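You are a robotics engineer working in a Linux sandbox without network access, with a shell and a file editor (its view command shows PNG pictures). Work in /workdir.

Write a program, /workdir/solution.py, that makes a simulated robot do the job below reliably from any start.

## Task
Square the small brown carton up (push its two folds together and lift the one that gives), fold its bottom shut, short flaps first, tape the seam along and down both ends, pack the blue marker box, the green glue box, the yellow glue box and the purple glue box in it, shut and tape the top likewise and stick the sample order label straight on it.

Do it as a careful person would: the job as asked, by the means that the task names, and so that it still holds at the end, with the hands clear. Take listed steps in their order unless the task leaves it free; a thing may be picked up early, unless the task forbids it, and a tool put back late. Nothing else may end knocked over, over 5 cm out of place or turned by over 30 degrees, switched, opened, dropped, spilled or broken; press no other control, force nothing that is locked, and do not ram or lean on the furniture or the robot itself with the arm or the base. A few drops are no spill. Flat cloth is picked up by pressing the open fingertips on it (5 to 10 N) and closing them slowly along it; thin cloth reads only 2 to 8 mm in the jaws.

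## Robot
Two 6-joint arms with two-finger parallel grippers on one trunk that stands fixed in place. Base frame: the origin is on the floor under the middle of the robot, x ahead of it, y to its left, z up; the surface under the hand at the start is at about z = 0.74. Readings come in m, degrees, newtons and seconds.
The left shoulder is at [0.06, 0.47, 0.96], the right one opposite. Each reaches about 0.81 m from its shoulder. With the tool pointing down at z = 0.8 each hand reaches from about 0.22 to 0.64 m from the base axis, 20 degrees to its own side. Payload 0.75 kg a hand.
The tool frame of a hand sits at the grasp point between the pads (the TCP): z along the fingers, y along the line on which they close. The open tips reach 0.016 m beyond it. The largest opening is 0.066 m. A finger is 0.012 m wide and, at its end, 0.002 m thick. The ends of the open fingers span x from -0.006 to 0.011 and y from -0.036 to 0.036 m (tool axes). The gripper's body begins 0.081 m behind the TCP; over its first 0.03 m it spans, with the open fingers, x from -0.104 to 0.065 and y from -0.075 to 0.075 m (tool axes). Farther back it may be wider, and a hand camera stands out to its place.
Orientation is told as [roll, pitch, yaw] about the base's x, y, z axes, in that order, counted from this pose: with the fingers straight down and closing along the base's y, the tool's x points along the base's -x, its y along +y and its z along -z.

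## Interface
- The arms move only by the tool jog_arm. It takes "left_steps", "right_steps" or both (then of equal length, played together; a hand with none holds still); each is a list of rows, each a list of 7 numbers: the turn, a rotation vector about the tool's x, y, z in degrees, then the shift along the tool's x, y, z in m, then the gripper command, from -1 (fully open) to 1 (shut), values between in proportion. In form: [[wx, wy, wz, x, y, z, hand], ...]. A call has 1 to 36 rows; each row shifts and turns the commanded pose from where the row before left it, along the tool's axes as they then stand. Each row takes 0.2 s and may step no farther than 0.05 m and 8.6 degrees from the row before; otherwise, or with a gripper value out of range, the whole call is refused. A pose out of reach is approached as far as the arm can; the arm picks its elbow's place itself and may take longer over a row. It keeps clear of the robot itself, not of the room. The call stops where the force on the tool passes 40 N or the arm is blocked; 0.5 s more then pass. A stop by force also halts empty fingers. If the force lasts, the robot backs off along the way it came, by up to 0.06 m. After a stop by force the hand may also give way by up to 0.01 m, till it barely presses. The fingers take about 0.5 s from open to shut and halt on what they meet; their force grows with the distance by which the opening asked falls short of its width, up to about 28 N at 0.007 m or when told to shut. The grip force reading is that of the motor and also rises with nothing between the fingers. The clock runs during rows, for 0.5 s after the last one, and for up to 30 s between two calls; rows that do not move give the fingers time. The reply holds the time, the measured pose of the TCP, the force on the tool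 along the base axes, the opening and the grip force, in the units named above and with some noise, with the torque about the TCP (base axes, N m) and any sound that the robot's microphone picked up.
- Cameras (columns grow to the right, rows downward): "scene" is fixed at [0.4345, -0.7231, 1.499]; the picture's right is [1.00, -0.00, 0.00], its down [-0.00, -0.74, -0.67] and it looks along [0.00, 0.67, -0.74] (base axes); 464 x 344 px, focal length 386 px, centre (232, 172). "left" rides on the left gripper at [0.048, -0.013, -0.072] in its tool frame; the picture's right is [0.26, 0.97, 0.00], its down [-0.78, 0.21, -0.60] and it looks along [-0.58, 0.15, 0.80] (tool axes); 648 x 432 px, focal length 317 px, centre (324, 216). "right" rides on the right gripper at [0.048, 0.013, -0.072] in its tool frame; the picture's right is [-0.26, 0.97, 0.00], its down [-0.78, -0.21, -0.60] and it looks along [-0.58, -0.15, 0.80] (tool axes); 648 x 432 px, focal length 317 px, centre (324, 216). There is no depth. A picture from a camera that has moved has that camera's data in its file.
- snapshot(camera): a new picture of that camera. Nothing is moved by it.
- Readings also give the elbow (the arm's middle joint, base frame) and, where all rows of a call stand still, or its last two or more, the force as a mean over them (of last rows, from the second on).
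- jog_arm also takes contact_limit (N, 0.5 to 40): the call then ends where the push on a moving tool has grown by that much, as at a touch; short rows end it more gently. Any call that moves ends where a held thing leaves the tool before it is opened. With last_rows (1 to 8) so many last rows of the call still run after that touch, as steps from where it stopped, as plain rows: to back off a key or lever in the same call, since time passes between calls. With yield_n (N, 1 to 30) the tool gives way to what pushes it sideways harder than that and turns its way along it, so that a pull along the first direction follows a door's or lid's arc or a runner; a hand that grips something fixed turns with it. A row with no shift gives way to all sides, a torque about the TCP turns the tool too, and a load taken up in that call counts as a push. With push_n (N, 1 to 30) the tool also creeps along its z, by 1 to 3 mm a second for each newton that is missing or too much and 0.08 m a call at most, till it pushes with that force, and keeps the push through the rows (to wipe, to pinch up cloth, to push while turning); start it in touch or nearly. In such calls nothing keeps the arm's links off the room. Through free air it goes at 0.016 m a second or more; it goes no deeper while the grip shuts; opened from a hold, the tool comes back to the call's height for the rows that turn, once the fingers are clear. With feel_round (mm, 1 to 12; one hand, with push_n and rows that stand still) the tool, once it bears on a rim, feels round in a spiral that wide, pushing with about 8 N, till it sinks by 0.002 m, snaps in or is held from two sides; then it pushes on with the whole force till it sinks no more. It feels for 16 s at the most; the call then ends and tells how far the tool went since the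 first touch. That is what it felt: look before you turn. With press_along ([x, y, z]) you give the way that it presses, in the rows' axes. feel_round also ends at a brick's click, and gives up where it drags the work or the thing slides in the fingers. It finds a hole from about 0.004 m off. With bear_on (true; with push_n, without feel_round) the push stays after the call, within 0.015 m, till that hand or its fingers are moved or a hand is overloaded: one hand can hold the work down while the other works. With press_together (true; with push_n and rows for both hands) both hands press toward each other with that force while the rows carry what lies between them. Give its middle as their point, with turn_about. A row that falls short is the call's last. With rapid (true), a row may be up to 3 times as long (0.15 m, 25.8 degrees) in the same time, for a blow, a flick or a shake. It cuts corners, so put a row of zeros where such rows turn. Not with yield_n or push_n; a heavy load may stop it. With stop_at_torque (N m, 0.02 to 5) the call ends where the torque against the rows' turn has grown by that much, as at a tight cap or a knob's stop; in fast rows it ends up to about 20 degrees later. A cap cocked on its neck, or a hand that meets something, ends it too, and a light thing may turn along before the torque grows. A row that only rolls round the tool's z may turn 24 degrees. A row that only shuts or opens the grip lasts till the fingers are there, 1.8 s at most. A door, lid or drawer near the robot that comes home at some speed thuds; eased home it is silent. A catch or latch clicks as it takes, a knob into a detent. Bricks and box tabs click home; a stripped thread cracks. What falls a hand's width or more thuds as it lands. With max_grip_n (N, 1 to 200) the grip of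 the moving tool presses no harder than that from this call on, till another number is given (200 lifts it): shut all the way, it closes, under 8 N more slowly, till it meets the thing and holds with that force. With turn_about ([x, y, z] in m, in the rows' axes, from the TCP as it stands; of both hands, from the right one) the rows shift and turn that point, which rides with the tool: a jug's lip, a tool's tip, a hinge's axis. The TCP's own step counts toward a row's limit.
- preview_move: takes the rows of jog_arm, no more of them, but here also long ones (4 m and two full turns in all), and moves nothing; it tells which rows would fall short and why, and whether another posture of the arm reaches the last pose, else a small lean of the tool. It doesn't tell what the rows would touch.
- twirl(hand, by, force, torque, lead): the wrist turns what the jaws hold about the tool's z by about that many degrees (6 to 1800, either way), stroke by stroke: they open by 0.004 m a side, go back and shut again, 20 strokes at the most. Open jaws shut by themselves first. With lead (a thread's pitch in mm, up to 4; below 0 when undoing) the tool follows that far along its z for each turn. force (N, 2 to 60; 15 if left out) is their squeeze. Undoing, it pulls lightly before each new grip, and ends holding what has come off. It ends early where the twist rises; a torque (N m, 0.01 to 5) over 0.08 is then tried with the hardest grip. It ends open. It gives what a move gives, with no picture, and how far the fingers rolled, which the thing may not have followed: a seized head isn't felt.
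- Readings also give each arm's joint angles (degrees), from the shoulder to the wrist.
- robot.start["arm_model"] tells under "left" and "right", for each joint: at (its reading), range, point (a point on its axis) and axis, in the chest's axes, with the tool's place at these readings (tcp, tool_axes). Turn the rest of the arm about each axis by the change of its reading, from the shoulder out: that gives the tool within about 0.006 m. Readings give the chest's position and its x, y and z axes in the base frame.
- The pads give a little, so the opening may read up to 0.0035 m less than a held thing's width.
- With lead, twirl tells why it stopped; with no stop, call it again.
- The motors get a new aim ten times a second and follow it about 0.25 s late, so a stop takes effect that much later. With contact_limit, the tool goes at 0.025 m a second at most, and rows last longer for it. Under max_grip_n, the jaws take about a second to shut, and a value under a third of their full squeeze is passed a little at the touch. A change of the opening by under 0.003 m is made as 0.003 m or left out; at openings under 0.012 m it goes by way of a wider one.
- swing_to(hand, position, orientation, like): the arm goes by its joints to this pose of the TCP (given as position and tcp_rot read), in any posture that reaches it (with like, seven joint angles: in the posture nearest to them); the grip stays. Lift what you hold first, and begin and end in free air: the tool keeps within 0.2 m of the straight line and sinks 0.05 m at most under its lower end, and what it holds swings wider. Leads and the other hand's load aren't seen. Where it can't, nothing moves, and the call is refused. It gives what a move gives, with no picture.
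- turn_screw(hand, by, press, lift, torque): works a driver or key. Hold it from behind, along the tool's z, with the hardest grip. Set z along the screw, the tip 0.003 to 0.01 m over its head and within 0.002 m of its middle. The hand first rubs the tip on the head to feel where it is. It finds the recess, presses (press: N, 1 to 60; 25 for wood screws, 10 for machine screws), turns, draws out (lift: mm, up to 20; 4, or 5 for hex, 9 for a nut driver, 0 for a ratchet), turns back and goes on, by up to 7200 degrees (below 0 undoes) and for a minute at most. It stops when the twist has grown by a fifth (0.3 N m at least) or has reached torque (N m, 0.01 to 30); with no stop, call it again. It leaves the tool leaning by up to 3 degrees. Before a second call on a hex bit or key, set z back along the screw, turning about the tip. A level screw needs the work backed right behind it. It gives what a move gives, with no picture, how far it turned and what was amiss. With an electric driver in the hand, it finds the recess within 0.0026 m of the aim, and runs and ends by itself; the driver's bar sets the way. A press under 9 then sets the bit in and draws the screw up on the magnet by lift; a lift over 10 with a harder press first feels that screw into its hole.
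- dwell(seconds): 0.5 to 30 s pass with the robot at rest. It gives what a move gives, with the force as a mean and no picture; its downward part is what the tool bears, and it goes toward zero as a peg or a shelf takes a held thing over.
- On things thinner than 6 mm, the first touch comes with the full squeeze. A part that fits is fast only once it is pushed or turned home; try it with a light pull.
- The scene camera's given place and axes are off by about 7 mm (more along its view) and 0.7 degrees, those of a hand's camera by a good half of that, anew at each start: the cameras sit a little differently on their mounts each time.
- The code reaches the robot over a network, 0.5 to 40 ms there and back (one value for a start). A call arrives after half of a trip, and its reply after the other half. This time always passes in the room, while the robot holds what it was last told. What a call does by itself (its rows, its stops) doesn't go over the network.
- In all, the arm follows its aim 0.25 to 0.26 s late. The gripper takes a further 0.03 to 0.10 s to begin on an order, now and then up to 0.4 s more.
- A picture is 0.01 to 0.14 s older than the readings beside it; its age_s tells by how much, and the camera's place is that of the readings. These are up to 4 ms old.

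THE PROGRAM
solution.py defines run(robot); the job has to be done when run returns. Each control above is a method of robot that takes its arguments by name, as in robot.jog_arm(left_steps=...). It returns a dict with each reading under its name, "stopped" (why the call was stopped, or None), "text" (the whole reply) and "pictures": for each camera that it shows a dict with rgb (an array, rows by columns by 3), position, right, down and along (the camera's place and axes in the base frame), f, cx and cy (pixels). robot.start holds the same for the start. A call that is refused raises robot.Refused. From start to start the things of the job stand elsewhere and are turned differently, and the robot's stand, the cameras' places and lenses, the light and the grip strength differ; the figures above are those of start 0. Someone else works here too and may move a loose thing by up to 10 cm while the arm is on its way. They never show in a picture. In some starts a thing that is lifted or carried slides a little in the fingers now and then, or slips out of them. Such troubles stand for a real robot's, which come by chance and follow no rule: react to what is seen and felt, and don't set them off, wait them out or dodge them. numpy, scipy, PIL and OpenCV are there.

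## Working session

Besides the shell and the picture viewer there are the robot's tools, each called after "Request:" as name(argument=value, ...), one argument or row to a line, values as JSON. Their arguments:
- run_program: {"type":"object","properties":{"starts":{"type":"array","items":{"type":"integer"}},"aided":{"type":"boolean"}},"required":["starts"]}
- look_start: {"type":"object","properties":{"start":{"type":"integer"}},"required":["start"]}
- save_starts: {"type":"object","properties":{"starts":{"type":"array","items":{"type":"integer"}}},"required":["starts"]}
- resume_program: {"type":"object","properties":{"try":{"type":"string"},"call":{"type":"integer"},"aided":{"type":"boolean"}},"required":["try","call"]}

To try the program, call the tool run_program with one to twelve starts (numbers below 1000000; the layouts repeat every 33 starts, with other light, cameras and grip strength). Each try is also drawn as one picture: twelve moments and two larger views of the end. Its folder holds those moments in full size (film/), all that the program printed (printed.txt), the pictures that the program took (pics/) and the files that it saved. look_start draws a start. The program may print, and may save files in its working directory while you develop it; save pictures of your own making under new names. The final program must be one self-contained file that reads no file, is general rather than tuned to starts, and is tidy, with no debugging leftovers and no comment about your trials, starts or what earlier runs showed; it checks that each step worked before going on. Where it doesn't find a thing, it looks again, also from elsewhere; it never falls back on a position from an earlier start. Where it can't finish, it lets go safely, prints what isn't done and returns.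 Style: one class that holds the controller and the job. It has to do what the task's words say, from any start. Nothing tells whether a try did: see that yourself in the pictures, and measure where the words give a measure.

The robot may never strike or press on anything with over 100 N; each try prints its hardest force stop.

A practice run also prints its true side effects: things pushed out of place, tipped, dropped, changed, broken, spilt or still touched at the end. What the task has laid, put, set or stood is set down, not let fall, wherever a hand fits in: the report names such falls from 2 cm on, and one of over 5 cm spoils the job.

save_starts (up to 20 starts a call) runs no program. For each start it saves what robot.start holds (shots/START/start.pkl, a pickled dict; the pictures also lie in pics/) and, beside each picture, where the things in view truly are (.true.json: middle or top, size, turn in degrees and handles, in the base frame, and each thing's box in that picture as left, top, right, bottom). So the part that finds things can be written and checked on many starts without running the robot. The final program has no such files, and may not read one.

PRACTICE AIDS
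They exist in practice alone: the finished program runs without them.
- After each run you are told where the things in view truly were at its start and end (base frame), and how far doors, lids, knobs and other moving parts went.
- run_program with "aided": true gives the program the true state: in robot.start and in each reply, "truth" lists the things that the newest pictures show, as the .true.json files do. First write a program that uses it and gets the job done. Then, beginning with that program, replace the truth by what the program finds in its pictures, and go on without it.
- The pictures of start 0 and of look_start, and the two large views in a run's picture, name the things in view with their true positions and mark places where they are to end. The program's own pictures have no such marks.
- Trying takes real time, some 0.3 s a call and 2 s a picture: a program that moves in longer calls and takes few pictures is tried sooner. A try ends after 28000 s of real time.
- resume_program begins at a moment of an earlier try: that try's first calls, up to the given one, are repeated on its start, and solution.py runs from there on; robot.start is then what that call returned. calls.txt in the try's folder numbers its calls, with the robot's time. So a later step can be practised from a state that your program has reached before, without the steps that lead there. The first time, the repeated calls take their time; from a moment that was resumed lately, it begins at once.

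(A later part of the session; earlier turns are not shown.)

```bash
cd /workdir && cat ex/h.py; for f in a12 c1 c3 c5; do echo "#### $f"; cat ex/$f.py; done
```

```text
def boot26(c):
    c.zero={LEFT:np.array([1.2,.65,-.64,-4.02,.79,.34]),RIGHT:np.array([.92,.75,-.53,-2.2,-.06,2.63])}
    for h in HANDS: c.goal[h]=c.joints(h);c.anchor(h)
def cart(c,snap=True):
    """front wall centre, axes u (along front wall), v (into carton), w (towards the top), angle"""
    if snap: c.snap('scene')
    T={t['name'][19:]:t for t in c.reply['truth'] if t['name'].startswith('small brown carton')}
    w=-unit(np.mean([T[n]['axis'] for n in('left wall','back wall') if n in T] or [c.part('left wall')['axis']],0))
    u=np.mean([s*np.array(T[n+' flap']['axis']) for n,s in(('front top',1),('front bottom',-1),('back top',-1),('back bottom',1)) if n+' flap' in T],0)
    u=unit(u-w*(u@w))
    th=T['left wall']['now'] if 'left wall' in T else T['right wall']['now'] if 'right wall' in T else 180-T['back wall']['now']
    return np.array(T['']['centre'] if '' in T else c.T['small brown carton']['centre']),u,np.cross(u,w),w,th
def corner(p,R): return pose(np.asarray(p)-R[:,2]*TIP+R[:,0]*.006,R)
def cornerof(T): return carry(T,[-.006,0,TIP])
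def vee(C,e,m,r,th,depth,gap=OPEN,flip=1):
    """corner C, top wall direction e, its outward normal m"""
    d=sin(r)*e-cos(r)*m;n=-cos(r)*e-sin(r)*m
    a=min(gap/cos(r),gap*(cos(r)+sin(r)/np.tan(np.radians(th))))
    B=C+a*e+gap*n;B=B-d*max(0,(B-C)@d-depth)
    return tips(B-n*gap/2,frame(d,flip*np.cross(n,d)))
def diamond(mid,u,up,th,rl,rr,depth,over):
    L,W=.245,.175
    D=np.sqrt(L*L+W*W+2*L*W*cos(th))-over;al=atan(L*sin(th),W+L*cos(th));be=th-al
    return {LEFT:vee(mid-u*D/2,u*cos(al)+up*sin(al),-u*sin(al)+up*cos(al),rl,th,depth,flip=FL),RIGHT:vee(mid+u*D/2,-u*cos(be)+up*sin(be),u*sin(be)+up*cos(be),rr,th,depth,flip=FR)}
FL,FR=1,-1
def down(p,yaw): return pose(p,rz(yaw)@TOOL_DOWN)
def movebox(c,name,to,yaw2):
    t=c.T[name];p=np.array(t['centre']);y=wrap(t['yaw'],180);p[2]=.74+.022
    c.goto({LEFT:down(p+.1*Z,y)});c.settle([LEFT]);c.move({LEFT:down(p,y)},speed=.1);c.grip({LEFT:0},rows=6,max_grip_n=10);c.tell('grip',[LEFT])
    q=np.array([*to,p[2]+.001]);c.move({LEFT:[down(p+.08*Z,y),down(q+.08*Z,yaw2),down(q,yaw2)]},speed=.15,turn=40);c.grip({LEFT:OPEN});c.move({LEFT:down(q+.1*Z,yaw2)},speed=.2)
def hook(p,u,tilt,along,gap=OPEN):
    """lower pad touches p, `along` from its tip; tool points along -u and down"""
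    d=-u*sin(tilt)-Z*cos(tilt);n=-u*cos(tilt)+Z*sin(tilt)
    return tips(p+d*along+n*gap/2,frame(d,np.cross(n,d)))
HL,HW=.1233,.0883
def box(c,snap=True):
    """carton frame: centre of tube, x along the front wall, z bottom->top"""
    o,u,v,w,th=cart(c,snap)
    T={t['name'][19:]:t for t in c.reply['truth'] if t['name'].startswith('small brown carton')}
    W={n:np.array(T[n+' wall']['centre']) for n in('left','right','back') if n+' wall' in T}
    v=np.cross(w,u)*-1
    if 'back' in W and '' in T: p=(W['back']+o)/2
    elif 'left' in W and 'right' in W: p=(W['left']+W['right'])/2
    else:
        e=u*cos(th)+v*sin(th)
        p=o+.0868*e if '' in T else W['back']-.0868*e if 'back' in W else W['left']+.1215*u if 'left' in W else W['right']-.1215*u
    return pose(p,frame(w,u)),th
def clamp(C,off,e,over,g=35):
    """both hands on the end walls; off, e in carton axes"""
    out={}
    for h,s in((LEFT,-1),(RIGHT,1)):
        s=s*np.sign(-C[1,0]);e_=unit(e)
        R=frame(-s*X*cos(g)-e_*sin(g),-e_*cos(g)+s*X*sin(g))
        out[h]=C@corner(s*(HL-over)*X+np.array(off),R)
    return out
def seq(ways): return {h:[w[h] for w in ways] for h in ways[0]}
def pinch(C,g,end=-1,off=0.,back=0.,inset=.012):
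    """both hands on the short flaps at the given end; g: tool leans from the tube axis towards the carton's +y"""
    out={}
    for h,s in((LEFT,-1),(RIGHT,1)):
        s=s*np.sign(-C[1,0]);sy=pinch.sy
        d=-end*Z*cos(g)+sy*Y*sin(g);x=sy*Y*cos(g)+end*Z*sin(g)
        out[h]=C@pose(s*.1215*X+end*(.129-inset)*Z+sy*off*Y-back*d,frame(d,x))
    return out
pinch.sy=1
def upright(c,snap=True):
    """rim centre, u (to the right), v (away from the robot) of a standing carton"""
    C,th=box(c,snap);u=C[:3,0]*np.sign(-C[1,0]);u[2]=0;u=unit(u)
    return C[:3,3]+.05*Z,u,np.cross(Z,u)
def short(o,u,a,tilt,r=.06):
    return {h:corner(o+s*u*(.1215-r*sin(a)+.002*cos(a))+Z*(r*cos(a)+.002*sin(a)),tool(-s*u,tilt)) for h,s in((LEFT,-1),(RIGHT,1))}
def longf(o,u,v,a,r=.066,tilt=35,st=.03):
    k=np.clip((a-40)/40,0,1)
    return {h:tips(o+s*v*(.0865-r*sin(a)+.006*cos(a))+Z*(r*cos(a)+.010*sin(a))+s*u*st*k,tool(-s*u,tilt)) for h,s in((LEFT,-1),(RIGHT,1))}
ROLLER=np.array([.1415,-.0505,0])
def gun(c,snap=True):
    """gun pose in the right tool frame, from the truth"""
    if snap: c.snap(RIGHT)
    if DRY(c): gun.txt='';return inverse(ggrasp(56))
    t=c.T['blue tape gun'];T=c.tool(RIGHT);y=T[:3,1]*gun.sy
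    d=np.array(t['centre'])-t['handles'][0];x=unit(d-y*(d@y));G=pose(t['centre'],np.c_[x,y,np.cross(x,y)])
    tw=np.degrees(np.arcsin(d@y/norm(d))-np.arcsin(.017/norm(d)))
    G=G@pose(R=rz(tw));H=inverse(T)@G
    gun.txt=f"phi {atan(H[2,0],-H[0,0]):.0f} tw {tw:.0f} tcp in gun {I(inverse(H)[:3,3]*1e3)} roller {I(carry(G,ROLLER)*1e3)} tq {c.reply['right_wrist_torque']}"
    return H
gun.sy=1
def long2(o,v,a,tilt=35,r=.066,hs=((LEFT,1),(RIGHT,-1))):
    return {h:corner(o+s*v*(.0865-r*sin(a)+.002*cos(a))+Z*(r*cos(a)+.002*sin(a)+.002),tool(-s*v,tilt)) for h,s in hs}
def ggrasp(phi=48,x=-.055,z=-.003): return pose([x,-.017,z],frame(X*sin(phi)-Z*cos(phi),X*cos(phi)+Z*sin(phi)))
def gpose(p,t,e):
    """gun pose with its roller at p, travelling along t, handle raised by e"""
    x=-(t*cos(e)+Z*sin(e));y=-t*sin(e)+Z*cos(e);R=np.c_[x,y,np.cross(x,y)]
    return pose(p-R@ROLLER,R)
gun.sy=-1
def DRY(c): return type(c.robot).__name__=='R'
def taper(c,o,u,v,H):
    def at(s,z,e,w=0): return gpose(o+u*s+Z*z+v*w,-u,e)@H
    def tell(t,*cams,hands=HANDS):
        c.snap('scene',*cams);c.tell(t,hands);G=c.tool(RIGHT)@gun(c,False);r=carry(G,ROLLER)-o;print('     ',I(np.array([r@u,r@v,r[2]])*1e3),gun.txt[:14],*[t for t in c.reply.get('truth',[]) if 'tape' in t['name'] and 'gun' not in t['name']])
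    return at,tell
CAM={LEFT:pose([.048,-.013,-.072],np.array([[.26,.97,0],[-.78,.21,-.6],[-.58,.15,.8]]).T),RIGHT:pose([.048,.013,-.072],np.array([[-.26,.97,0],[-.78,-.21,-.6],[-.58,-.15,.8]]).T)}
def lookq(c,h,eye,at):
    best=None
    for r in range(0,360,15):
        R=frame(np.array(at)-eye,Z)@rz(r);T=pose(eye,R)@inverse(pose(CAM[h][:3,3],frame(CAM[h][:3,2],CAM[h][:3,0])))
        for q in postures(h,T,3):
            k=np.abs(q-c.goal[h]).sum()
            if best is None or k<best[0]: best=k,q
    return best[1]
def tclamp(p,a,rho,over,half,g0=30,sg=1):
    """p clamp centre, a: horizontal axis towards the LEFT hand, rho roll about a"""
    out={};R=rot(a*rho);x=R@-Z;g=g0*cos(rho)
    for h,s in((LEFT,1),(RIGHT,-1)):
        d=-s*a*cos(g)+x*sin(g);T=frame(d,-sg*(x*cos(g)+s*a*sin(g)))
        out[h]=pose(p+s*a*(half-over+.007*abs(sin(g)))-d*TIP,T)
    return out
def follow(h,way,q):
    for A,B in zip(way,way[1:]):
        for t in np.linspace(0,1,8):
            n=nearest_posture(h,blend(A,B,t),q,2)
            if n is None or np.abs(n-q).max()>30: return False
            q=n
    return True
def first(c,h,ways):
    for w in ways:
        for q in sorted(postures(h,w[0],2),key=lambda q:np.abs(q-c.goal[h]).sum()):
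            if follow(h,w,q): return q,w
    raise Trouble('no way')
#### a12
def job(c):
    boot26(c);c.snap('scene');movebox(c,'yellow glue box',(.40,.44),-60)
    o,u,v,w,th=cart(c);o[2]=.74
    zr=.0065;TR=18
    RL=tool(u,17);RR=tool(-u,TR)
    def flat(dl,d,z,zl=.004): return {LEFT:corner(o-(.121+dl)*u+zl*Z,RL),RIGHT:corner(o+(.291+d)*u+z*Z,RR)}
    c.goto(flat(.012,.012,.08,.08));c.move(flat(.012,.012,zr+.008,.012),speed=.08);c.move(flat(.012,.012,zr),speed=.03);c.move(flat(.004,.004,zr),speed=.03);c.tell('near');c.settle(HANDS,.0007);c.tell(f'down {zr}')
    c.move(flat(-.004,.0,zr),speed=.03);c.move(flat(-.004,-.012,zr),speed=.03);c.tell('push')
    F=o-.121*u+.0035*Z
    def D(): return norm(cornerof(c.tool(LEFT))-cornerof(c.tool(RIGHT)))
    for el,over,t in ((4,.016,22),(9,.022,30),(12,.027,35),(14,.034,35),(16,.042,35)):
        RR=tool(-u,t)
        c.move({RIGHT:corner(F+(.412-over)*(u*cos(el)+Z*sin(el)),RR)},speed=.04);c.tell(f'el {el} over {over} D {D()*1e3:.0f}')
        if D()<.395: break
    if cart(c)[4]<10: return
    H=o+.12*u+.0035*Z
    def arc(th,press,t=30): return corner(H+(.168-press)*(u*cos(th)+Z*sin(th)),tool(-u,t))
    c.move({RIGHT:[arc(t,.008) for t in(45,55,65,75,82)],LEFT:[corner(o-.121*u+(.001+.012*sin(tl))*Z,tool(u,tl)) for tl in(25,35,42,45,45)]},speed=.05);c.snap('scene',RIGHT);c.tell('open')
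    c.move({LEFT:[shifted(c.target(LEFT),-.12*u+.08*Z),shifted(c.target(LEFT),-.16*u+.2*Z)]},speed=.15);c.snap('scene');c.tell('left off');c.mark('hooked')
    def top(th,z): return tips(H+.17*(u*cos(th)+Z*sin(th))+(.0035+z)*Z-.18*u,tool(u,15))
    c.move({RIGHT:[arc(t,.007,25) for t in(90,100,110,118)],LEFT:top(118,.08)},speed=.1);c.snap('scene');c.tell('over')
    c.move({LEFT:top(118,.0)},speed=.08);c.tell('touch')
    c.move({LEFT:top(130,-.002)},speed=.05);c.snap('scene');c.tell('130')
    c.move({RIGHT:shifted(c.target(RIGHT),.2*u+.08*Z),LEFT:[top(t,0) for t in(140,150,160,170,177)]},speed=.08);c.snap('scene');c.tell('flat');c.mark('flat')
    c.move({LEFT:[top(t,0) for t in(170,160,150,140,130,120,110,100)]+[top(100,.06)]},speed=.08);c.snap('scene');c.tell('free')
    c.call('dwell',seconds=10);c.snap('scene');c.tell('later');c.mark('square')
#### c1
def job(c):
    c.anchor(LEFT);c.anchor(RIGHT)
    C,th=box(c);print(C,th)
    G=27
    c.gap={h:.04 for h in HANDS}
    P=pinch(C,G,back=.07)
    c.gop({h:[shifted(P[h],.25*Z),shifted(P[h],.16*Z),shifted(P[h],.08*Z),P[h]] for h in HANDS});c.settle(HANDS);c.tell('pre');c.snap('scene',LEFT,RIGHT)
    print([I(c.goal[h]) for h in HANDS])
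    c.move(pinch(C,G),speed=.06);c.settle(HANDS);c.tell('in');c.grip({h:0 for h in HANDS},rows=5,max_grip_n=200);c.tell('grip');c.snap('scene')
    A=carry(C,[0,0,-.117]);u=C[:3,0];yaw=atan(u[1],u[0])+90
    B=np.array([.385,0,0])
    def at(a,clear):
        t=a/90;p=A*(1-t)+B*t;p[2]=.74+.254*sin(a)+.0883*cos(a)+clear
        R=rz(-yaw*t)@rot(-u*a)@C[:3,:3]
        return pose(p+R[:,2]*.117,R)
    for aa in((0,15,30),(45,60),(75,90)):
        c.move(seq([pinch(at(a,.02),G) for a in aa]),speed=.1);c.snap('scene');c.tell(f'roll {aa}')
    c.move(pinch(at(90,.0),G),speed=.04);c.snap('scene');c.tell('down')
    print([I(c.goal[h]) for h in HANDS])
    c.grip({h:.03 for h in HANDS});c.move(pinch(at(90,0),G,back=.05),speed=.1);c.snap('scene');c.tell('free')
    c.goto({LEFT:down((.36,.25,1.05),0),RIGHT:down((.36,-.25,1.05),0)});c.snap('scene',LEFT,RIGHT);c.tell('end');c.mark('up')
#### c3
def job(c):
    o,u,v=upright(c);print(o,u,v)
    def at(x,z,gap=OPEN): return {h:tips(o+s*u*(.1215-x+gap/2)-.02*v+Z*z,frame(-Z,-v)) for h,s in((LEFT,-1),(RIGHT,1))}
    c.move(at(.015,.095,.03));c.move(at(-.02,.095),gaps={h:OPEN for h in HANDS});c.move(at(-.02,.06));c.settle(HANDS);c.tell('pre')
    c.move(seq([at(.055*sin(a),.055*cos(a)+.004) for a in(0,20,40,60,80)]+[at(.052,-.024)]),speed=.06);c.snap('scene');c.tell('down')
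    c.move(at(.005,-.024,.008),gaps={h:.008 for h in HANDS},speed=.02,hold=3);c.snap('scene');c.tell('pinch 8')
    c.grip({h:0 for h in HANDS});c.snap('scene');c.tell('pinch')
    c.move(at(.052,-.024),gaps={h:OPEN for h in HANDS},speed=.03);c.move(at(.052,.10));c.snap('scene');c.tell('free')
    c.gap={h:0 for h in HANDS}
    o0=o;o=o+.02*u;P=longf(o,u,v,-15)
    c.move({h:[shifted(P[h],.04*Z),P[h]] for h in HANDS});c.settle(HANDS);c.snap('scene');c.tell('pre')
    for aa in((0,15,30),(45,60),(75,90),(96,)):
        c.move(seq([longf(o,u,v,a) for a in aa]),speed=.05);c.snap('scene');c.tell(f'long {aa}')
    c.move(seq([longf(o,u,v,a) for a in(80,60,40,20)]),speed=.08);c.snap('scene');c.tell('free')
    c.gap={h:OPEN for h in HANDS}
    H=lambda z:tips(o0-.075*u+z*Z,tool(u,25))
    c.move({LEFT:[shifted(c.target(LEFT),.05*Z),H(.11)],RIGHT:[shifted(c.target(RIGHT),.05*Z+.1*u),down((.4,-.45,1.0),0)]});c.settle([LEFT])
    for z in(.04,.015,.0,-.006):
        c.move({LEFT:H(z)},speed=.05);c.snap('scene');c.tell(f'hold {z}',[LEFT])
    c.snap(LEFT,RIGHT);t=c.T['blue tape gun'];print(t)
    G=pose(t['centre'],rz(t['yaw']));yaw=t['yaw']
    P=down(carry(G,[-.055,-.017,0]),yaw);P[2,3]=.763
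    c.goto({RIGHT:shifted(P,.1*Z)});c.settle([RIGHT]);c.snap(RIGHT);c.move({RIGHT:P},speed=.08);c.settle([RIGHT]);c.grip({RIGHT:0},rows=5,max_grip_n=200);c.tell('gun',[RIGHT]);gun(c);print(gun.txt)
#### c5
def job(c):
    o,u,v=upright(c)
    P={h:c.target(h) for h in HANDS};c.grip({h:0 for h in HANDS})
    sp=lambda a,z:{h:shifted(turned(P[h],a*Z,o),z*Z+a/65*np.array([-.01,.005,0])) for h in HANDS}
    c.move(seq([sp(0,.01),sp(20,.01),sp(45,.01),sp(65,.01),sp(65,0.002)]),speed=.08);c.snap('scene');c.tell('spun')
    o,u,v=upright(c,False) if not DRY(c) else (o+[-.01,.005,0],rz(65)@u,rz(65)@v)
    def at(x,z,gap=OPEN,t=0): return {h:tips(o+s*u*(.1215-x+gap/2)-.02*v+Z*z,frame(-Z*cos(t)+v*sin(t)*s,-v)) for h,s in((LEFT,-1),(RIGHT,1))}
    c.move(at(.052,-.024),gaps={h:OPEN for h in HANDS},speed=.03);c.move(seq([at(.052,.02,t=10),at(-.02,.03,t=20),at(-.02,.12,t=40)]));c.snap('scene');c.tell('free')
    o,u,v=upright(c,False) if not DRY(c) else (o,u,v)
    P=long2(o,v,-15,25);P={h:shifted(P[h],.06*Z) for h in P}
    c.gop(P);c.move(long2(o,v,-15,20));c.settle(HANDS);c.snap('scene');c.tell('pre')
    tl=lambda a:np.interp(a,[0,70],[20,48])
    c.move(seq([long2(o,v,a,tl(a),.062) for a in (0,15,30,45,60,75,92)]),speed=.05);c.call('dwell',seconds=4)
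    c.move(seq([long2(o,v,a,tl(a),.062) for a in(75,50,30)]),speed=.08);c.snap('scene');c.tell('free')
    o,u,v=upright(c,False) if not DRY(c) else (o,u,v)
    Hd=lambda z:tips(o-.06*u+z*Z,tool(u,30))
    c.move({h:shifted(c.target(h),.05*Z-SIDE[h]*-.04*v) for h in HANDS})
    c.gop({RIGHT:down((.4,-.45,1.0),0)});c.gop({LEFT:Hd(.10)});c.settle([LEFT])
    c.move({LEFT:Hd(-.002)},speed=.05);c.snap('scene',LEFT,RIGHT);c.tell('hold',[LEFT])
    t=c.T['blue tape gun'];G=pose(t['centre'],rz(t['yaw']));H=ggrasp();c.gap[RIGHT]=.05
    c.gop({RIGHT:[shifted(G@H,.15*Z),shifted(G@H,.06*Z)]});c.settle([RIGHT]);c.snap(RIGHT);c.move({RIGHT:G@H},speed=.06);c.settle([RIGHT]);c.tell('at',[RIGHT]);c.grip({RIGHT:0},rows=5,max_grip_n=200);c.tell('gun',[RIGHT]);gun(c);print(gun.txt)
    c.load[RIGHT]=(.4,carry(inverse(H),[.02,0,0]))
    c.move({RIGHT:shifted(G@H,.08*Z)},speed=.05);c.snap('scene');c.tell('lift',[RIGHT]);gun(c);print(gun.txt)
    c.gop({RIGHT:[shifted(G@pose(R=rx(15))@H,[-.05,.02,.22]),gpose(o+u*.17+Z*.03-.1*v,-u,75)@H]});c.snap('scene');c.tell('near',[RIGHT]);H=inverse(gun(c));print(gun.txt)
    c.move({RIGHT:[gpose(o+u*.165-Z*.01,-u,78)@H,gpose(o+u*.15-Z*.05,-u,88)@H]},speed=.08);c.settle([RIGHT]);c.snap('scene',LEFT);c.tell('prestart');gun(c);print(gun.txt,o,u)
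```

```bash
cd /workdir && for f in d1 d4 c8 d5 e1 e3 d8; do echo "#### $f"; cat ex/$f.py; done
```

```text
#### d1
def job(c):
    o,u,v=upright(c);o[2]=.9285;H=inverse(gun(c));at,tell=taper(c,o,u,v,H)
    c.move({LEFT:shifted(c.target(LEFT),-.007*Z)},speed=.04)
    c.move({RIGHT:at(.145,-.05,86)},speed=.05);c.settle([RIGHT]);tell('pre')
    c.move({RIGHT:at(.119,-.05,86)},speed=.03);tell('press')
    c.move({RIGHT:[at(.119,-.02,84),at(.121,.0,79)]},speed=.03);tell('up')
    c.move({RIGHT:[at(.124,.012,75),at(.118,.018,72)]},speed=.03);tell('corner')
    c.move({RIGHT:[at(.10,.012,70),at(.07,.004,68),at(.02,.004,70)]},speed=.04);tell('top')
    S=lambda z:corner(o+.06*v+.04*u+z*Z,tool(-v,40))
    c.move({LEFT:[shifted(c.target(LEFT),.045*Z),shifted(c.target(LEFT),.055*Z+.12*v),S(.05)]})
    c.move({LEFT:S(-.008)},speed=.04);c.tell('hold')
    c.move({RIGHT:[at(-.06,.004,60),at(-.118,.004,50)]},speed=.05);tell('edge',hands=[RIGHT])
    c.move({RIGHT:[at(-.130,.002,46),at(-.130,-.006,42)]},speed=.03);tell('corner',hands=[RIGHT])
    c.move({RIGHT:[at(-.119,-.012,38),at(-.119,-.05,35)]},speed=.03);tell('down',hands=[RIGHT])
    c.move({RIGHT:at(-.21,-.05,55)},speed=.04);tell(f'off',hands=[RIGHT])
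    c.move({LEFT:S(.08),RIGHT:[at(-.2,.0,55,-.06),at(-.17,.04,55,-.14),at(.0,.05,60,-.2)]});c.snap('scene')
    G=pose([.534,-.532,.769],rz(2))
    c.gop({RIGHT:[shifted(G@pose(R=rx(15))@H,[-.05,.02,.22]),shifted(G@H,.08*Z)]});c.move({RIGHT:shifted(G@H,.012*Z)});c.move({RIGHT:shifted(G@H,-.001*Z)},speed=.03);c.tell('put',[RIGHT])
    c.load[RIGHT]=(0,np.zeros(3));c.grip({RIGHT:.05});c.move({RIGHT:shifted(G@H,.1*Z)})
    c.gop({RIGHT:down((.4,-.4,1.05),0)})
    c.sweep({LEFT:[lookq(c,LEFT,o-.22*u+.1*v+.16*Z,o-.1*u)]});c.snap(LEFT)
    c.gop({LEFT:down((.36,.3,1.05),0)})
    c.sweep({RIGHT:[lookq(c,RIGHT,o+.22*u-.2*v+.12*Z,o+.1*u)]});c.snap(RIGHT)
    c.gop({RIGHT:down((.36,-.3,1.05),0)});c.snap('scene')
#### d4
def job(c):
    o,u,v=upright(c);o[2]=.9285;H=inverse(gun(c));at,tell=taper(c,o,u,v,H)
    c.move({RIGHT:[at(.1,.04,72),at(.15,.02,75),at(.15,-.05,80)]},speed=.1)
    for e,p in ((80,.028),(86,.028),(92,.016),(92,.028)):
        c.move({RIGHT:at(.145,-.075,e)},speed=.1);c.settle([RIGHT]);c.tell('free',[RIGHT])
        c.move({RIGHT:at(.135-p,-.075,e)},speed=.04)
        c.move({RIGHT:at(.135-p,-.02,e-4)},speed=.04);tell(f'far {e} {p}',hands=[RIGHT])
        c.move({RIGHT:[at(.145,-.02,80),at(.145,.02,75),at(.1,.05,65)]},speed=.08);c.tell('off',[RIGHT])
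        c.move({RIGHT:[at(.145,.02,75),at(.145,-.05,80)]},speed=.1)
#### c8
def job(c):
    o,u,v=upright(c);o[2]=.9285;H=inverse(gun(c));at,tell=taper(c,o,u,v,H)
    c.move({LEFT:shifted(c.target(LEFT),.08*Z+.05*v),RIGHT:[at(-.2,.0,55,-.06),at(-.17,.04,55,-.14),at(.0,.05,60,-.2)]});c.snap('scene')
    G=pose([.534,-.532,.769],rz(2))
    c.gop({RIGHT:[shifted(G@pose(R=rx(15))@H,[-.05,.02,.22]),shifted(G@H,.08*Z)]});c.move({RIGHT:shifted(G@H,.012*Z)});c.tell('low',[RIGHT]);c.move({RIGHT:shifted(G@H,-.001*Z)},speed=.03);c.tell('put',[RIGHT])
    c.load[RIGHT]=(0,np.zeros(3));c.grip({RIGHT:.05});c.move({RIGHT:shifted(G@H,.1*Z)});c.snap(RIGHT);print(c.T['blue tape gun'])
    c.gop({RIGHT:down((.4,-.4,1.05),0)})
    c.sweep({LEFT:[lookq(c,LEFT,o-.22*u+.1*v+.16*Z,o-.1*u)]});c.snap(LEFT)
    c.gop({LEFT:down((.36,.3,1.05),0)})
    c.sweep({RIGHT:[lookq(c,RIGHT,o+.22*u-.2*v+.12*Z,o+.1*u)]});c.snap(RIGHT)
    c.gop({RIGHT:down((.36,-.3,1.05),0)});c.snap('scene')
#### d5
def job(c):
    c.anchor(LEFT);c.anchor(RIGHT)
    o,u,v=upright(c);p=o-.067*Z;off=.031
    def at(rho,over=.0,z=.02):
        hh=max((.137-off)*cos(rho),-(.0535+off)*cos(rho))+.1233*abs(sin(rho));m=np.array([p[0],p[1],.74+hh+z])
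        R=rot(v*rho);x=R@-Z;g=np.interp(rho,[0,60,120,180],[7,0,0,-9])
        return {LEFT:tips(m+v*(HW-over),tool(-v,81)),RIGHT:tips(m-v*(HW-over),frame(v*cos(g)+x*sin(g),-x)@rz(12))}
    P=at(0,-.04,0);c.gap={LEFT:0,RIGHT:OPEN}
    c.gop({h:[shifted(P[h],.15*Z),shifted(P[h],.05*Z)] for h in HANDS},sg=-1);c.move(P);c.move(at(0,-.006,0));c.settle(HANDS);c.snap('scene');c.tell('pre');print([I(c.goal[h]) for h in HANDS])
    c.move(at(0,.0,0),speed=.03);F=14
    c.play({h:[c.goal[h]]*5 for h in HANDS},pushes={LEFT:-F*v,RIGHT:F*v});c.snap('scene');c.tell('clamp')
    c.move(at(0),speed=.04);c.snap('scene');c.tell('lift')
    for aa in((15,30,45),(60,75,90),(105,120,135),(150,165,180)):
        c.move(seq([at(a) for a in aa]),speed=.08,turn=25);c.snap('scene');c.tell(f'roll {aa}');C,th=box(c,False);print('   ',I(C[:3,3]*1e3),C[:3,2],th)
    if C[2,2]<.9 and not DRY(c): return
    c.move(at(180,z=-.001),speed=.03);c.snap('scene');c.tell('down')
    c.play({h:[c.goal[h]]*4 for h in HANDS},pushes={LEFT:0*v,RIGHT:0*v})
    c.move(at(180,-.03,z=-.001),speed=.04);c.snap('scene');c.tell('free')
    c.move({h:shifted(at(180,-.05)[h],.2*Z) for h in HANDS});c.snap('scene')
    c.gap={h:OPEN for h in HANDS}
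    c.gop({LEFT:down((.36,.3,1.1),0),RIGHT:down((.36,-.3,1.1),0)});c.snap('scene');c.tell('end')
    for yaw in(0,90,180):
        c.goto({RIGHT:down((.36,-.12,1.06),yaw-90)})
        c.sweep({LEFT:[lookq(c,LEFT,np.array([.36,.25,1.19]),np.array([.36,-.12,1.19]))]});c.snap(LEFT,tag='hand')
#### e1
def follow(h,way,q):
    for A,B in zip(way,way[1:]):
        for t in np.linspace(0,1,8):
            n=nearest_posture(h,blend(A,B,t),q,2)
            if n is None or np.abs(n-q).max()>30: return False
            q=n
    return True
def first(c,h,ways):
    for w in ways:
        for q in sorted(postures(h,w[0],2),key=lambda q:np.abs(q-c.goal[h]).sum()):
            if follow(h,w,q): return q,w
    raise Trouble('no way')
def job(c):
    c.anchor(LEFT);c.anchor(RIGHT)
    o,u,v=upright(c);o[2]=.841;print(o,u)
    def flare(n,half,r,lean):
        def at(a,up=0,back=0): return {h:tips(o+s[h]*n*(half+r*sin(a)+.033-.002-back)+Z*(r*cos(a)-.016+up),frame(-Z*cos(lean[h][0])+lean[h][1]*sin(lean[h][0]),lean[h][2])) for h in HANDS}
        s={LEFT:np.sign(n[1]),RIGHT:-np.sign(n[1])}
        W=seq([at(0,.05,.015),at(0,0,.015),at(0),at(12),at(25),at(38)])
        c.sweep({h:[first(c,h,[W[h]])[0]] for h in HANDS});c.move({h:W[h][1] for h in HANDS});c.move({h:W[h][2:] for h in HANDS},speed=.05);c.call('dwell',seconds=3);c.snap('scene');c.tell('flared')
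        c.move(seq([at(15),at(15,.05)]));c.snap('scene');c.tell('free')
    flare(v,.0865,.087,{LEFT:(10,u,u),RIGHT:(10,u,u)})
    c.gop({h:down((.34,SIDE[h]*.25,1.03),0) for h in HANDS})
    flare(u,.1215,.079,{LEFT:(0,v,v),RIGHT:(25,v,-v)})
    c.gop({RIGHT:down((.36,-.35,1.05),0)});c.move({LEFT:shifted(c.target(LEFT),.05*Z+.1*Y)})
    o,u,v=upright(c);o[2]=.745
    def grasp(t,tilt,sg):
        p=np.array(t['centre']);p[2]=.74+t['size'][2]-.001
        return pose(p-(rz(t["yaw"])@X*.02 if tilt>35 else 0),tool(rz(t["yaw"])@X*sg,tilt))
    def pick(ways,t):
        q,w=first(c,LEFT,ways);c.gap[LEFT]=OPEN;c.sweep({LEFT:[q]});c.move({LEFT:w[1]});c.settle([LEFT]);c.move({LEFT:w[2]},speed=.08);c.grip({LEFT:0},rows=6,max_grip_n=10);c.tell('grip',[LEFT]);c.move({LEFT:w[3]});return w
    for name,to in(('blue marker box',(.56,.22)),('green glue box',(.58,.46))):
        t=c.T[name];P=lambda G:[shifted(G,.12*Z),shifted(G,.05*Z),G,shifted(G,.07*Z)]
        def w(G):
            H=pose([*to,G[2,3]+.001],G[:3,:3]);return P(G)+[shifted(H,.07*Z),H]
        w=pick([w(grasp(t,a,1)) for a in(30,40,50,58)],t);c.move({LEFT:w[4:]});c.grip({LEFT:OPEN});c.move({LEFT:shifted(w[-1],.12*Z)})
    for name,du,dv,z in(('yellow glue box',.026,-.01,0),('purple glue box',-.04,-.01,0),('blue marker box',-.042,-.005,.028),('green glue box',.014,-.008,.028)):
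        c.snap('scene');t=c.T[name]
        pick([P(grasp(t,15,sg)) for sg in(1,-1)],t)
        p=o+du*u+dv*v+(z+t['size'][2])*Z
        def at(z,lean): return pose([p[0],p[1],z],rot(-v*lean)@tool(-v,15))
        q,w=first(c,LEFT,[[shifted(at(.99,l+12),.12*v-.1*u),at(.99,l+12),at(.93,l+6),at(.87,l),at(p[2]+.02,l),at(p[2],l)] for l in(0,3,6,9)])
        c.move({LEFT:shifted(c.target(LEFT),.08*Z-.04*X)});c.sweep({LEFT:[q]});c.move({LEFT:w[1:5]},speed=.1);c.snap('scene',LEFT);c.tell('over',[LEFT]);c.move({LEFT:w[5]},speed=.03)
        c.grip({LEFT:min(OPEN,c.opening(LEFT)+.010)});c.tell('open',[LEFT]);c.move({LEFT:w[3::-1]});c.snap('scene')
        for n in('yellow glue box','purple glue box','blue marker box','green glue box'):
            t=c.T[n];r=np.array(t['centre'])-o
            if norm(r)<.13: print('   ',n[:6],I(np.array([r@u,r@v,r[2]])*1e3),t['yaw'],t['tilt'])
    c.sweep({LEFT:[lookq(c,LEFT,o+.1*v-.1*u+.4*Z,o)]});c.snap(LEFT);c.tell('packed')
    for t in c.reply['truth']:
        r=np.array(t['centre'])-o
        if 'box' in t['name']: print('   ',t['name'][:6],I(np.array([r@u,r@v,r[2]])*1e3),t['yaw'],t['tilt'])
#### e3
def job(c):
    o,u,v=upright(c);o[2]=.745
    def grasp(t,tilt,sg,z):
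        p=np.array(t['centre']);p[2]=.74+t['size'][2]+z
        return pose(p,tool(rz(t['yaw'])@X*sg,tilt))
    P=lambda G:[shifted(G,.12*Z),shifted(G,.05*Z),G,shifted(G,.07*Z)]
    def pick(ways,t):
        q,w=first(c,LEFT,ways);c.gap[LEFT]=OPEN;c.sweep({LEFT:[q]});c.move({LEFT:w[1]});c.settle([LEFT]);c.move({LEFT:w[2]},speed=.08);c.grip({LEFT:0},rows=6,max_grip_n=10);c.tell('grip',[LEFT]);c.move({LEFT:w[3]});return w
    if DRY(c): c.T['blue marker box']['centre']=[.56,.22,.76];c.T['green glue box']['centre']=[.598,.472,.761]
    for name,du,dv,z in(('yellow glue box',.031,-.026,0),('purple glue box',-.031,-.026,0),('green glue box',0,.052,.006),('blue marker box',0,-.004,.036)):
        c.snap('scene');t=c.T[name];g='green' in name;tl=0 if g else 22
        pick([P(grasp(t,tl,sg,-.004)) for sg in(1,-1)],t)
        p=o+du*u+dv*v+(z+t["size"][2]-.004)*Z
        def at(z,lean,sg=1): return pose(p-(.007*v if g else 0)+(z-p[2])*Z,rot(-v*lean)@(rot(u*18)@tool(u*sg,0) if g else tool(-v,tl)))
        q,w=first(c,LEFT,[[shifted(at(1.02,l+12,sg),.2*v-.1*u),shifted(at(1.0,l+12,sg),(-.03 if g else .025)*v),shifted(at(.93,l+6,sg),(-.03 if g else .02)*v),shifted(at(.87,l,sg),(-.02 if g else .01)*v),at(p[2]+.03,l,sg),at(p[2],l,sg)] for l in(0,3,6,9) for sg in (1,-1)])
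        c.move({LEFT:shifted(c.target(LEFT),.14*Z-.06*X)});c.sweep({LEFT:[q]});c.move({LEFT:w[1:5]},speed=.1);c.snap('scene');c.tell('over',[LEFT]);c.move({LEFT:w[5]},speed=.03)
        c.grip({LEFT:min(OPEN,c.opening(LEFT)+.010)});c.tell('open',[LEFT]);c.move({LEFT:w[4::-1]});c.snap('scene')
    c.sweep({LEFT:[lookq(c,LEFT,o+.03*v-.1*u+.35*Z,o)]});c.gap[LEFT]=OPEN;c.snap(LEFT);c.tell('packed')
    o,u,v=upright(c);o[2]=.744
    for n in('yellow glue box','purple glue box','blue marker box','green glue box'):
        t=c.T[n];r=np.array(t['centre'])-o;print('   ',n[:6],I(np.array([r@u,r@v,r[2]])*1e3),t['yaw'],t['tilt'])
    o[2]=.839
    LE={LEFT:(0,-v,.0),RIGHT:(18,-v,.02)}
    def at(h,x,z,gap=OPEN):
        t,xx,w=LE[h];t=t*np.interp(x,[-.05,.04],[2,1]);return tips(o-SIDE[h]*u*(.1215-x+gap/2)+w*v+Z*z,frame(-Z*cos(t)+v*sin(t),xx))
    def arc(h,a,r=.055): return at(h,r*sin(a)-.004*cos(a),r*cos(a)+.004*sin(a))
    W={h:[at(h,-.05,.12),at(h,-.05,.055)]+[arc(h,a) for a in(-15,0,20,40,60,80,95)]+[at(h,.05,-.022)] for h in HANDS}
    B=lambda *a:{h:at(h,*a) for h in HANDS}
    c.sweep({h:[first(c,h,[W[h]])[0]] for h in HANDS});c.move({h:W[h][1] for h in HANDS});c.move({h:W[h][2:] for h in HANDS},speed=.06);c.snap('scene');c.tell('short')
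    c.move(B(.005,-.022,.008),gaps={h:.008 for h in HANDS},speed=.02,hold=10,max_grip_n=200);c.snap('scene');c.tell('pinch 8')
    c.move(B(.052,-.022),gaps={h:OPEN for h in HANDS},speed=.03);c.move(seq([B(.052,.02),B(.0,.06),B(0,.12)]));c.snap('scene');c.tell('free')
    o,u,v=upright(c,False);o[2]=.843
    tl=lambda a:np.interp(a,[0,70],[20,34])
    W=seq([{h:shifted(T,.08*Z) for h,T in long2(o,v,-38,25).items()}]+[long2(o,v,a,tl(a),.062) for a in (-38,-15,0,15,30,45,60,75,92)])
    c.sweep({h:[first(c,h,[W[h]])[0]] for h in HANDS});c.move({h:W[h][1] for h in HANDS});c.move({h:W[h][2:] for h in HANDS},speed=.05);c.call('dwell',seconds=4);c.snap('scene');c.tell('shut')
    c.move(seq([long2(o,v,a,tl(a),.062) for a in(75,50,30)]),speed=.08);c.snap('scene');c.tell('free')
    o,u,v=upright(c,False);o[2]=.845
    Hd=lambda z:tips(o-.06*u+z*Z,tool(u,30))
    c.move({h:shifted(c.target(h),.05*Z+SIDE[h]*.04*v) for h in HANDS})
    c.gop({RIGHT:down((.4,-.45,1.0),0)});c.gop({LEFT:Hd(.10)});c.settle([LEFT])
    c.move({LEFT:Hd(.004)},speed=.05);c.play({LEFT:[c.goal[LEFT]]*3},pushes={LEFT:-18*Z});c.snap('scene');c.tell('hold',[LEFT]);c.snap(RIGHT)
    t=c.T['blue tape gun'];G=pose(t['centre'],rz(t['yaw']));H=ggrasp(50);c.gap[RIGHT]=.05;print(t)
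    c.gop({RIGHT:[shifted(G@H,.15*Z),shifted(G@H,.06*Z)]});c.settle([RIGHT]);c.snap(RIGHT);c.move({RIGHT:G@H},speed=.06);c.settle([RIGHT]);c.tell('at',[RIGHT]);c.grip({RIGHT:0},rows=5,max_grip_n=200);c.tell('gun',[RIGHT]);gun(c);print(gun.txt)
    c.load[RIGHT]=(.4,carry(inverse(H),[.02,0,0]))
    c.move({RIGHT:shifted(G@H,.08*Z)},speed=.05);c.snap('scene');c.tell('lift',[RIGHT]);gun(c);print(gun.txt)
    c.snap('scene')
    c.gop({RIGHT:[shifted(G@pose(R=rx(15))@H,[-.05,.02,.22]),gpose(o+u*.17+Z*.06-.1*v,-u,75)@H]});c.snap('scene');c.tell('near',[RIGHT]);H=inverse(gun(c));print(gun.txt)
    c.move({RIGHT:[gpose(o+u*.165-Z*.01,-u,78)@H,gpose(o+u*.15-Z*.05,-u,80)@H]},speed=.08);c.settle([RIGHT]);c.snap('scene');c.tell('prestart');H=inverse(gun(c));print(gun.txt,o,u)
    at,tell=taper(c,o,u,v,H)
    c.move({RIGHT:at(.135,-.055,80)},speed=.03);c.play({RIGHT:[c.goal[RIGHT]]*3},pushes={RIGHT:-9*u});c.point[RIGHT]=carry(inverse(H),ROLLER);tell('press')
    c.move({RIGHT:[at(.135,-.02,78),at(.135,.0,76)]},speed=.03);tell('up')
    c.move({RIGHT:[at(.133,.008,74),at(.125,.015,72)]},speed=.03,pushes={RIGHT:-3*Z});tell('corner')
    c.move({RIGHT:at(.11,.012,70)},speed=.03,pushes={RIGHT:-9*Z});c.move({RIGHT:at(.02,.012,70)},speed=.04);tell('top')
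    S=lambda z:corner(o+.06*v+.04*u+z*Z,tool(-v,40))
    c.move({LEFT:shifted(c.target(LEFT),.045*Z)},pushes={LEFT:0*Z});c.move({LEFT:[shifted(c.target(LEFT),.01*Z+.12*v),S(.05)]})
    c.move({LEFT:S(.002)},speed=.04,pushes={LEFT:-15*Z});c.tell('hold')
    c.move({RIGHT:[at(-.06,.012,60),at(-.118,.012,50)]},speed=.05);tell('edge',hands=[RIGHT])
    c.move({RIGHT:[at(-.133,.009,46),at(-.142,.0,43),at(-.14,-.008,42)]},speed=.03,pushes={RIGHT:0*Z});tell('corner',hands=[RIGHT])
    c.move({RIGHT:at(-.135,-.012,40)},speed=.03,pushes={RIGHT:9*u});c.move({RIGHT:at(-.135,-.055,38)},speed=.03);tell('down',hands=[RIGHT])
    c.move({RIGHT:at(-.16,-.05,45)},speed=.04,pushes={RIGHT:0*Z});tell(f'off',hands=[RIGHT])
    c.move({RIGHT:at(-.175,.0,55)},speed=.04);tell(f'off',hands=[RIGHT])
    c.move({RIGHT:at(-.19,.04,55,-.06)},speed=.04);tell(f'off',hands=[RIGHT])
    c.move({LEFT:S(.08),RIGHT:[at(-.17,.08,55,-.14),at(.0,.13,60,-.2)]},pushes={LEFT:0*Z});c.snap('scene')
    c.gop({RIGHT:[shifted(G@pose(R=rx(15))@H,[-.05,.02,.22]),shifted(G@H,.08*Z)]});c.move({RIGHT:shifted(G@H,.012*Z)});c.move({RIGHT:shifted(G@H,-.001*Z)},speed=.03);c.tell('put',[RIGHT])
    c.load[RIGHT]=(0,np.zeros(3));c.grip({RIGHT:.05});c.move({RIGHT:shifted(G@H,.1*Z)})
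    c.gop({RIGHT:down((.4,-.4,1.05),0)})
    c.sweep({LEFT:[lookq(c,LEFT,o-.22*u+.1*v+.2*Z,o-.1*u)]});c.snap(LEFT)
    c.gop({LEFT:down((.36,.3,1.05),0)})
    c.sweep({RIGHT:[lookq(c,RIGHT,o+.22*u-.2*v+.16*Z,o+.1*u)]});c.snap(RIGHT)
    c.gop({RIGHT:down((.36,-.3,1.05),0)});c.snap('scene')
#### d8
def job(c):
    c.anchor(LEFT);c.anchor(RIGHT)
    o,u,v=upright(c);o[2]=.9285;t=c.T['sample order label'];p=np.array(t['centre']);d=rz(t['yaw'])@Y;s=np.cross(Z,d)
    def at(x,z,g=15): return tips(p+d*x+Z*z,frame(d*cos(g)-Z*sin(g),-s))
    def tell(tag):
        c.snap('scene',LEFT);c.tell(tag);t=c.T['sample order label'];r=np.array(t['centre'])-o;print('   ',I(np.array([r@u,r@v,r[2]])*1e3),t['yaw'],t['tilt'],t['foot_top_z'])
    c.gap[RIGHT]=.024;m=o-.04*v
    def rub(s_,z,w=0): return corner(m+u*s_+Z*z+v*w,tool(-v,50))
    c.goto({RIGHT:[at(-.1,.15),at(-.08,.04)]});c.move({RIGHT:at(-.07,0)});c.settle([RIGHT]);c.move({RIGHT:at(-.042,0)},speed=.04);c.settle([RIGHT])
    c.grip({RIGHT:0},rows=5,max_grip_n=200)
    c.move({RIGHT:[at(-.05,.01),at(-.07,.06),at(-.09,.1)]},speed=.06)
    def on(a,g,r=.098): return tips(m+u*(.057-r*cos(a))+Z*r*sin(a),frame(u*cos(g)-Z*sin(g),-v))
    c.goto({RIGHT:[at(-.15,.27,25),shifted(on(38,25),.1*Z),shifted(on(38,25),.03*Z)]});print(I(c.goal[RIGHT]))
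    c.gop({LEFT:[rub(.03,.1,.16),rub(.03,.06,.1)]});c.settle([RIGHT]);tell('above')
    c.move({RIGHT:on(38,25)},speed=.03);tell('touch')
    c.move({RIGHT:[on(28,28),on(18,35)]},speed=.03);tell('half')
    c.move({RIGHT:[on(10,40),on(4,43)]},speed=.03);tell('low')
    c.gap[LEFT]=.03;c.move({LEFT:[rub(.03,.03),rub(.03,.001)]},speed=.05);c.play({LEFT:[c.goal[LEFT]]*3},pushes={LEFT:-8*Z});tell('pressed')
    c.grip({RIGHT:.008});tell('open')
    c.move({RIGHT:shifted(c.target(RIGHT),-.025*u+.004*Z)},speed=.03);tell('back')
    c.move({RIGHT:shifted(c.target(RIGHT),-.02*u+.06*Z-.1*v)},speed=.06);tell('away')
    c.move({LEFT:rub(-.035,.001)},speed=.04);tell('rub')
    c.move({LEFT:rub(-.035,.06,.1)},pushes={LEFT:0*Z});tell('end')
```

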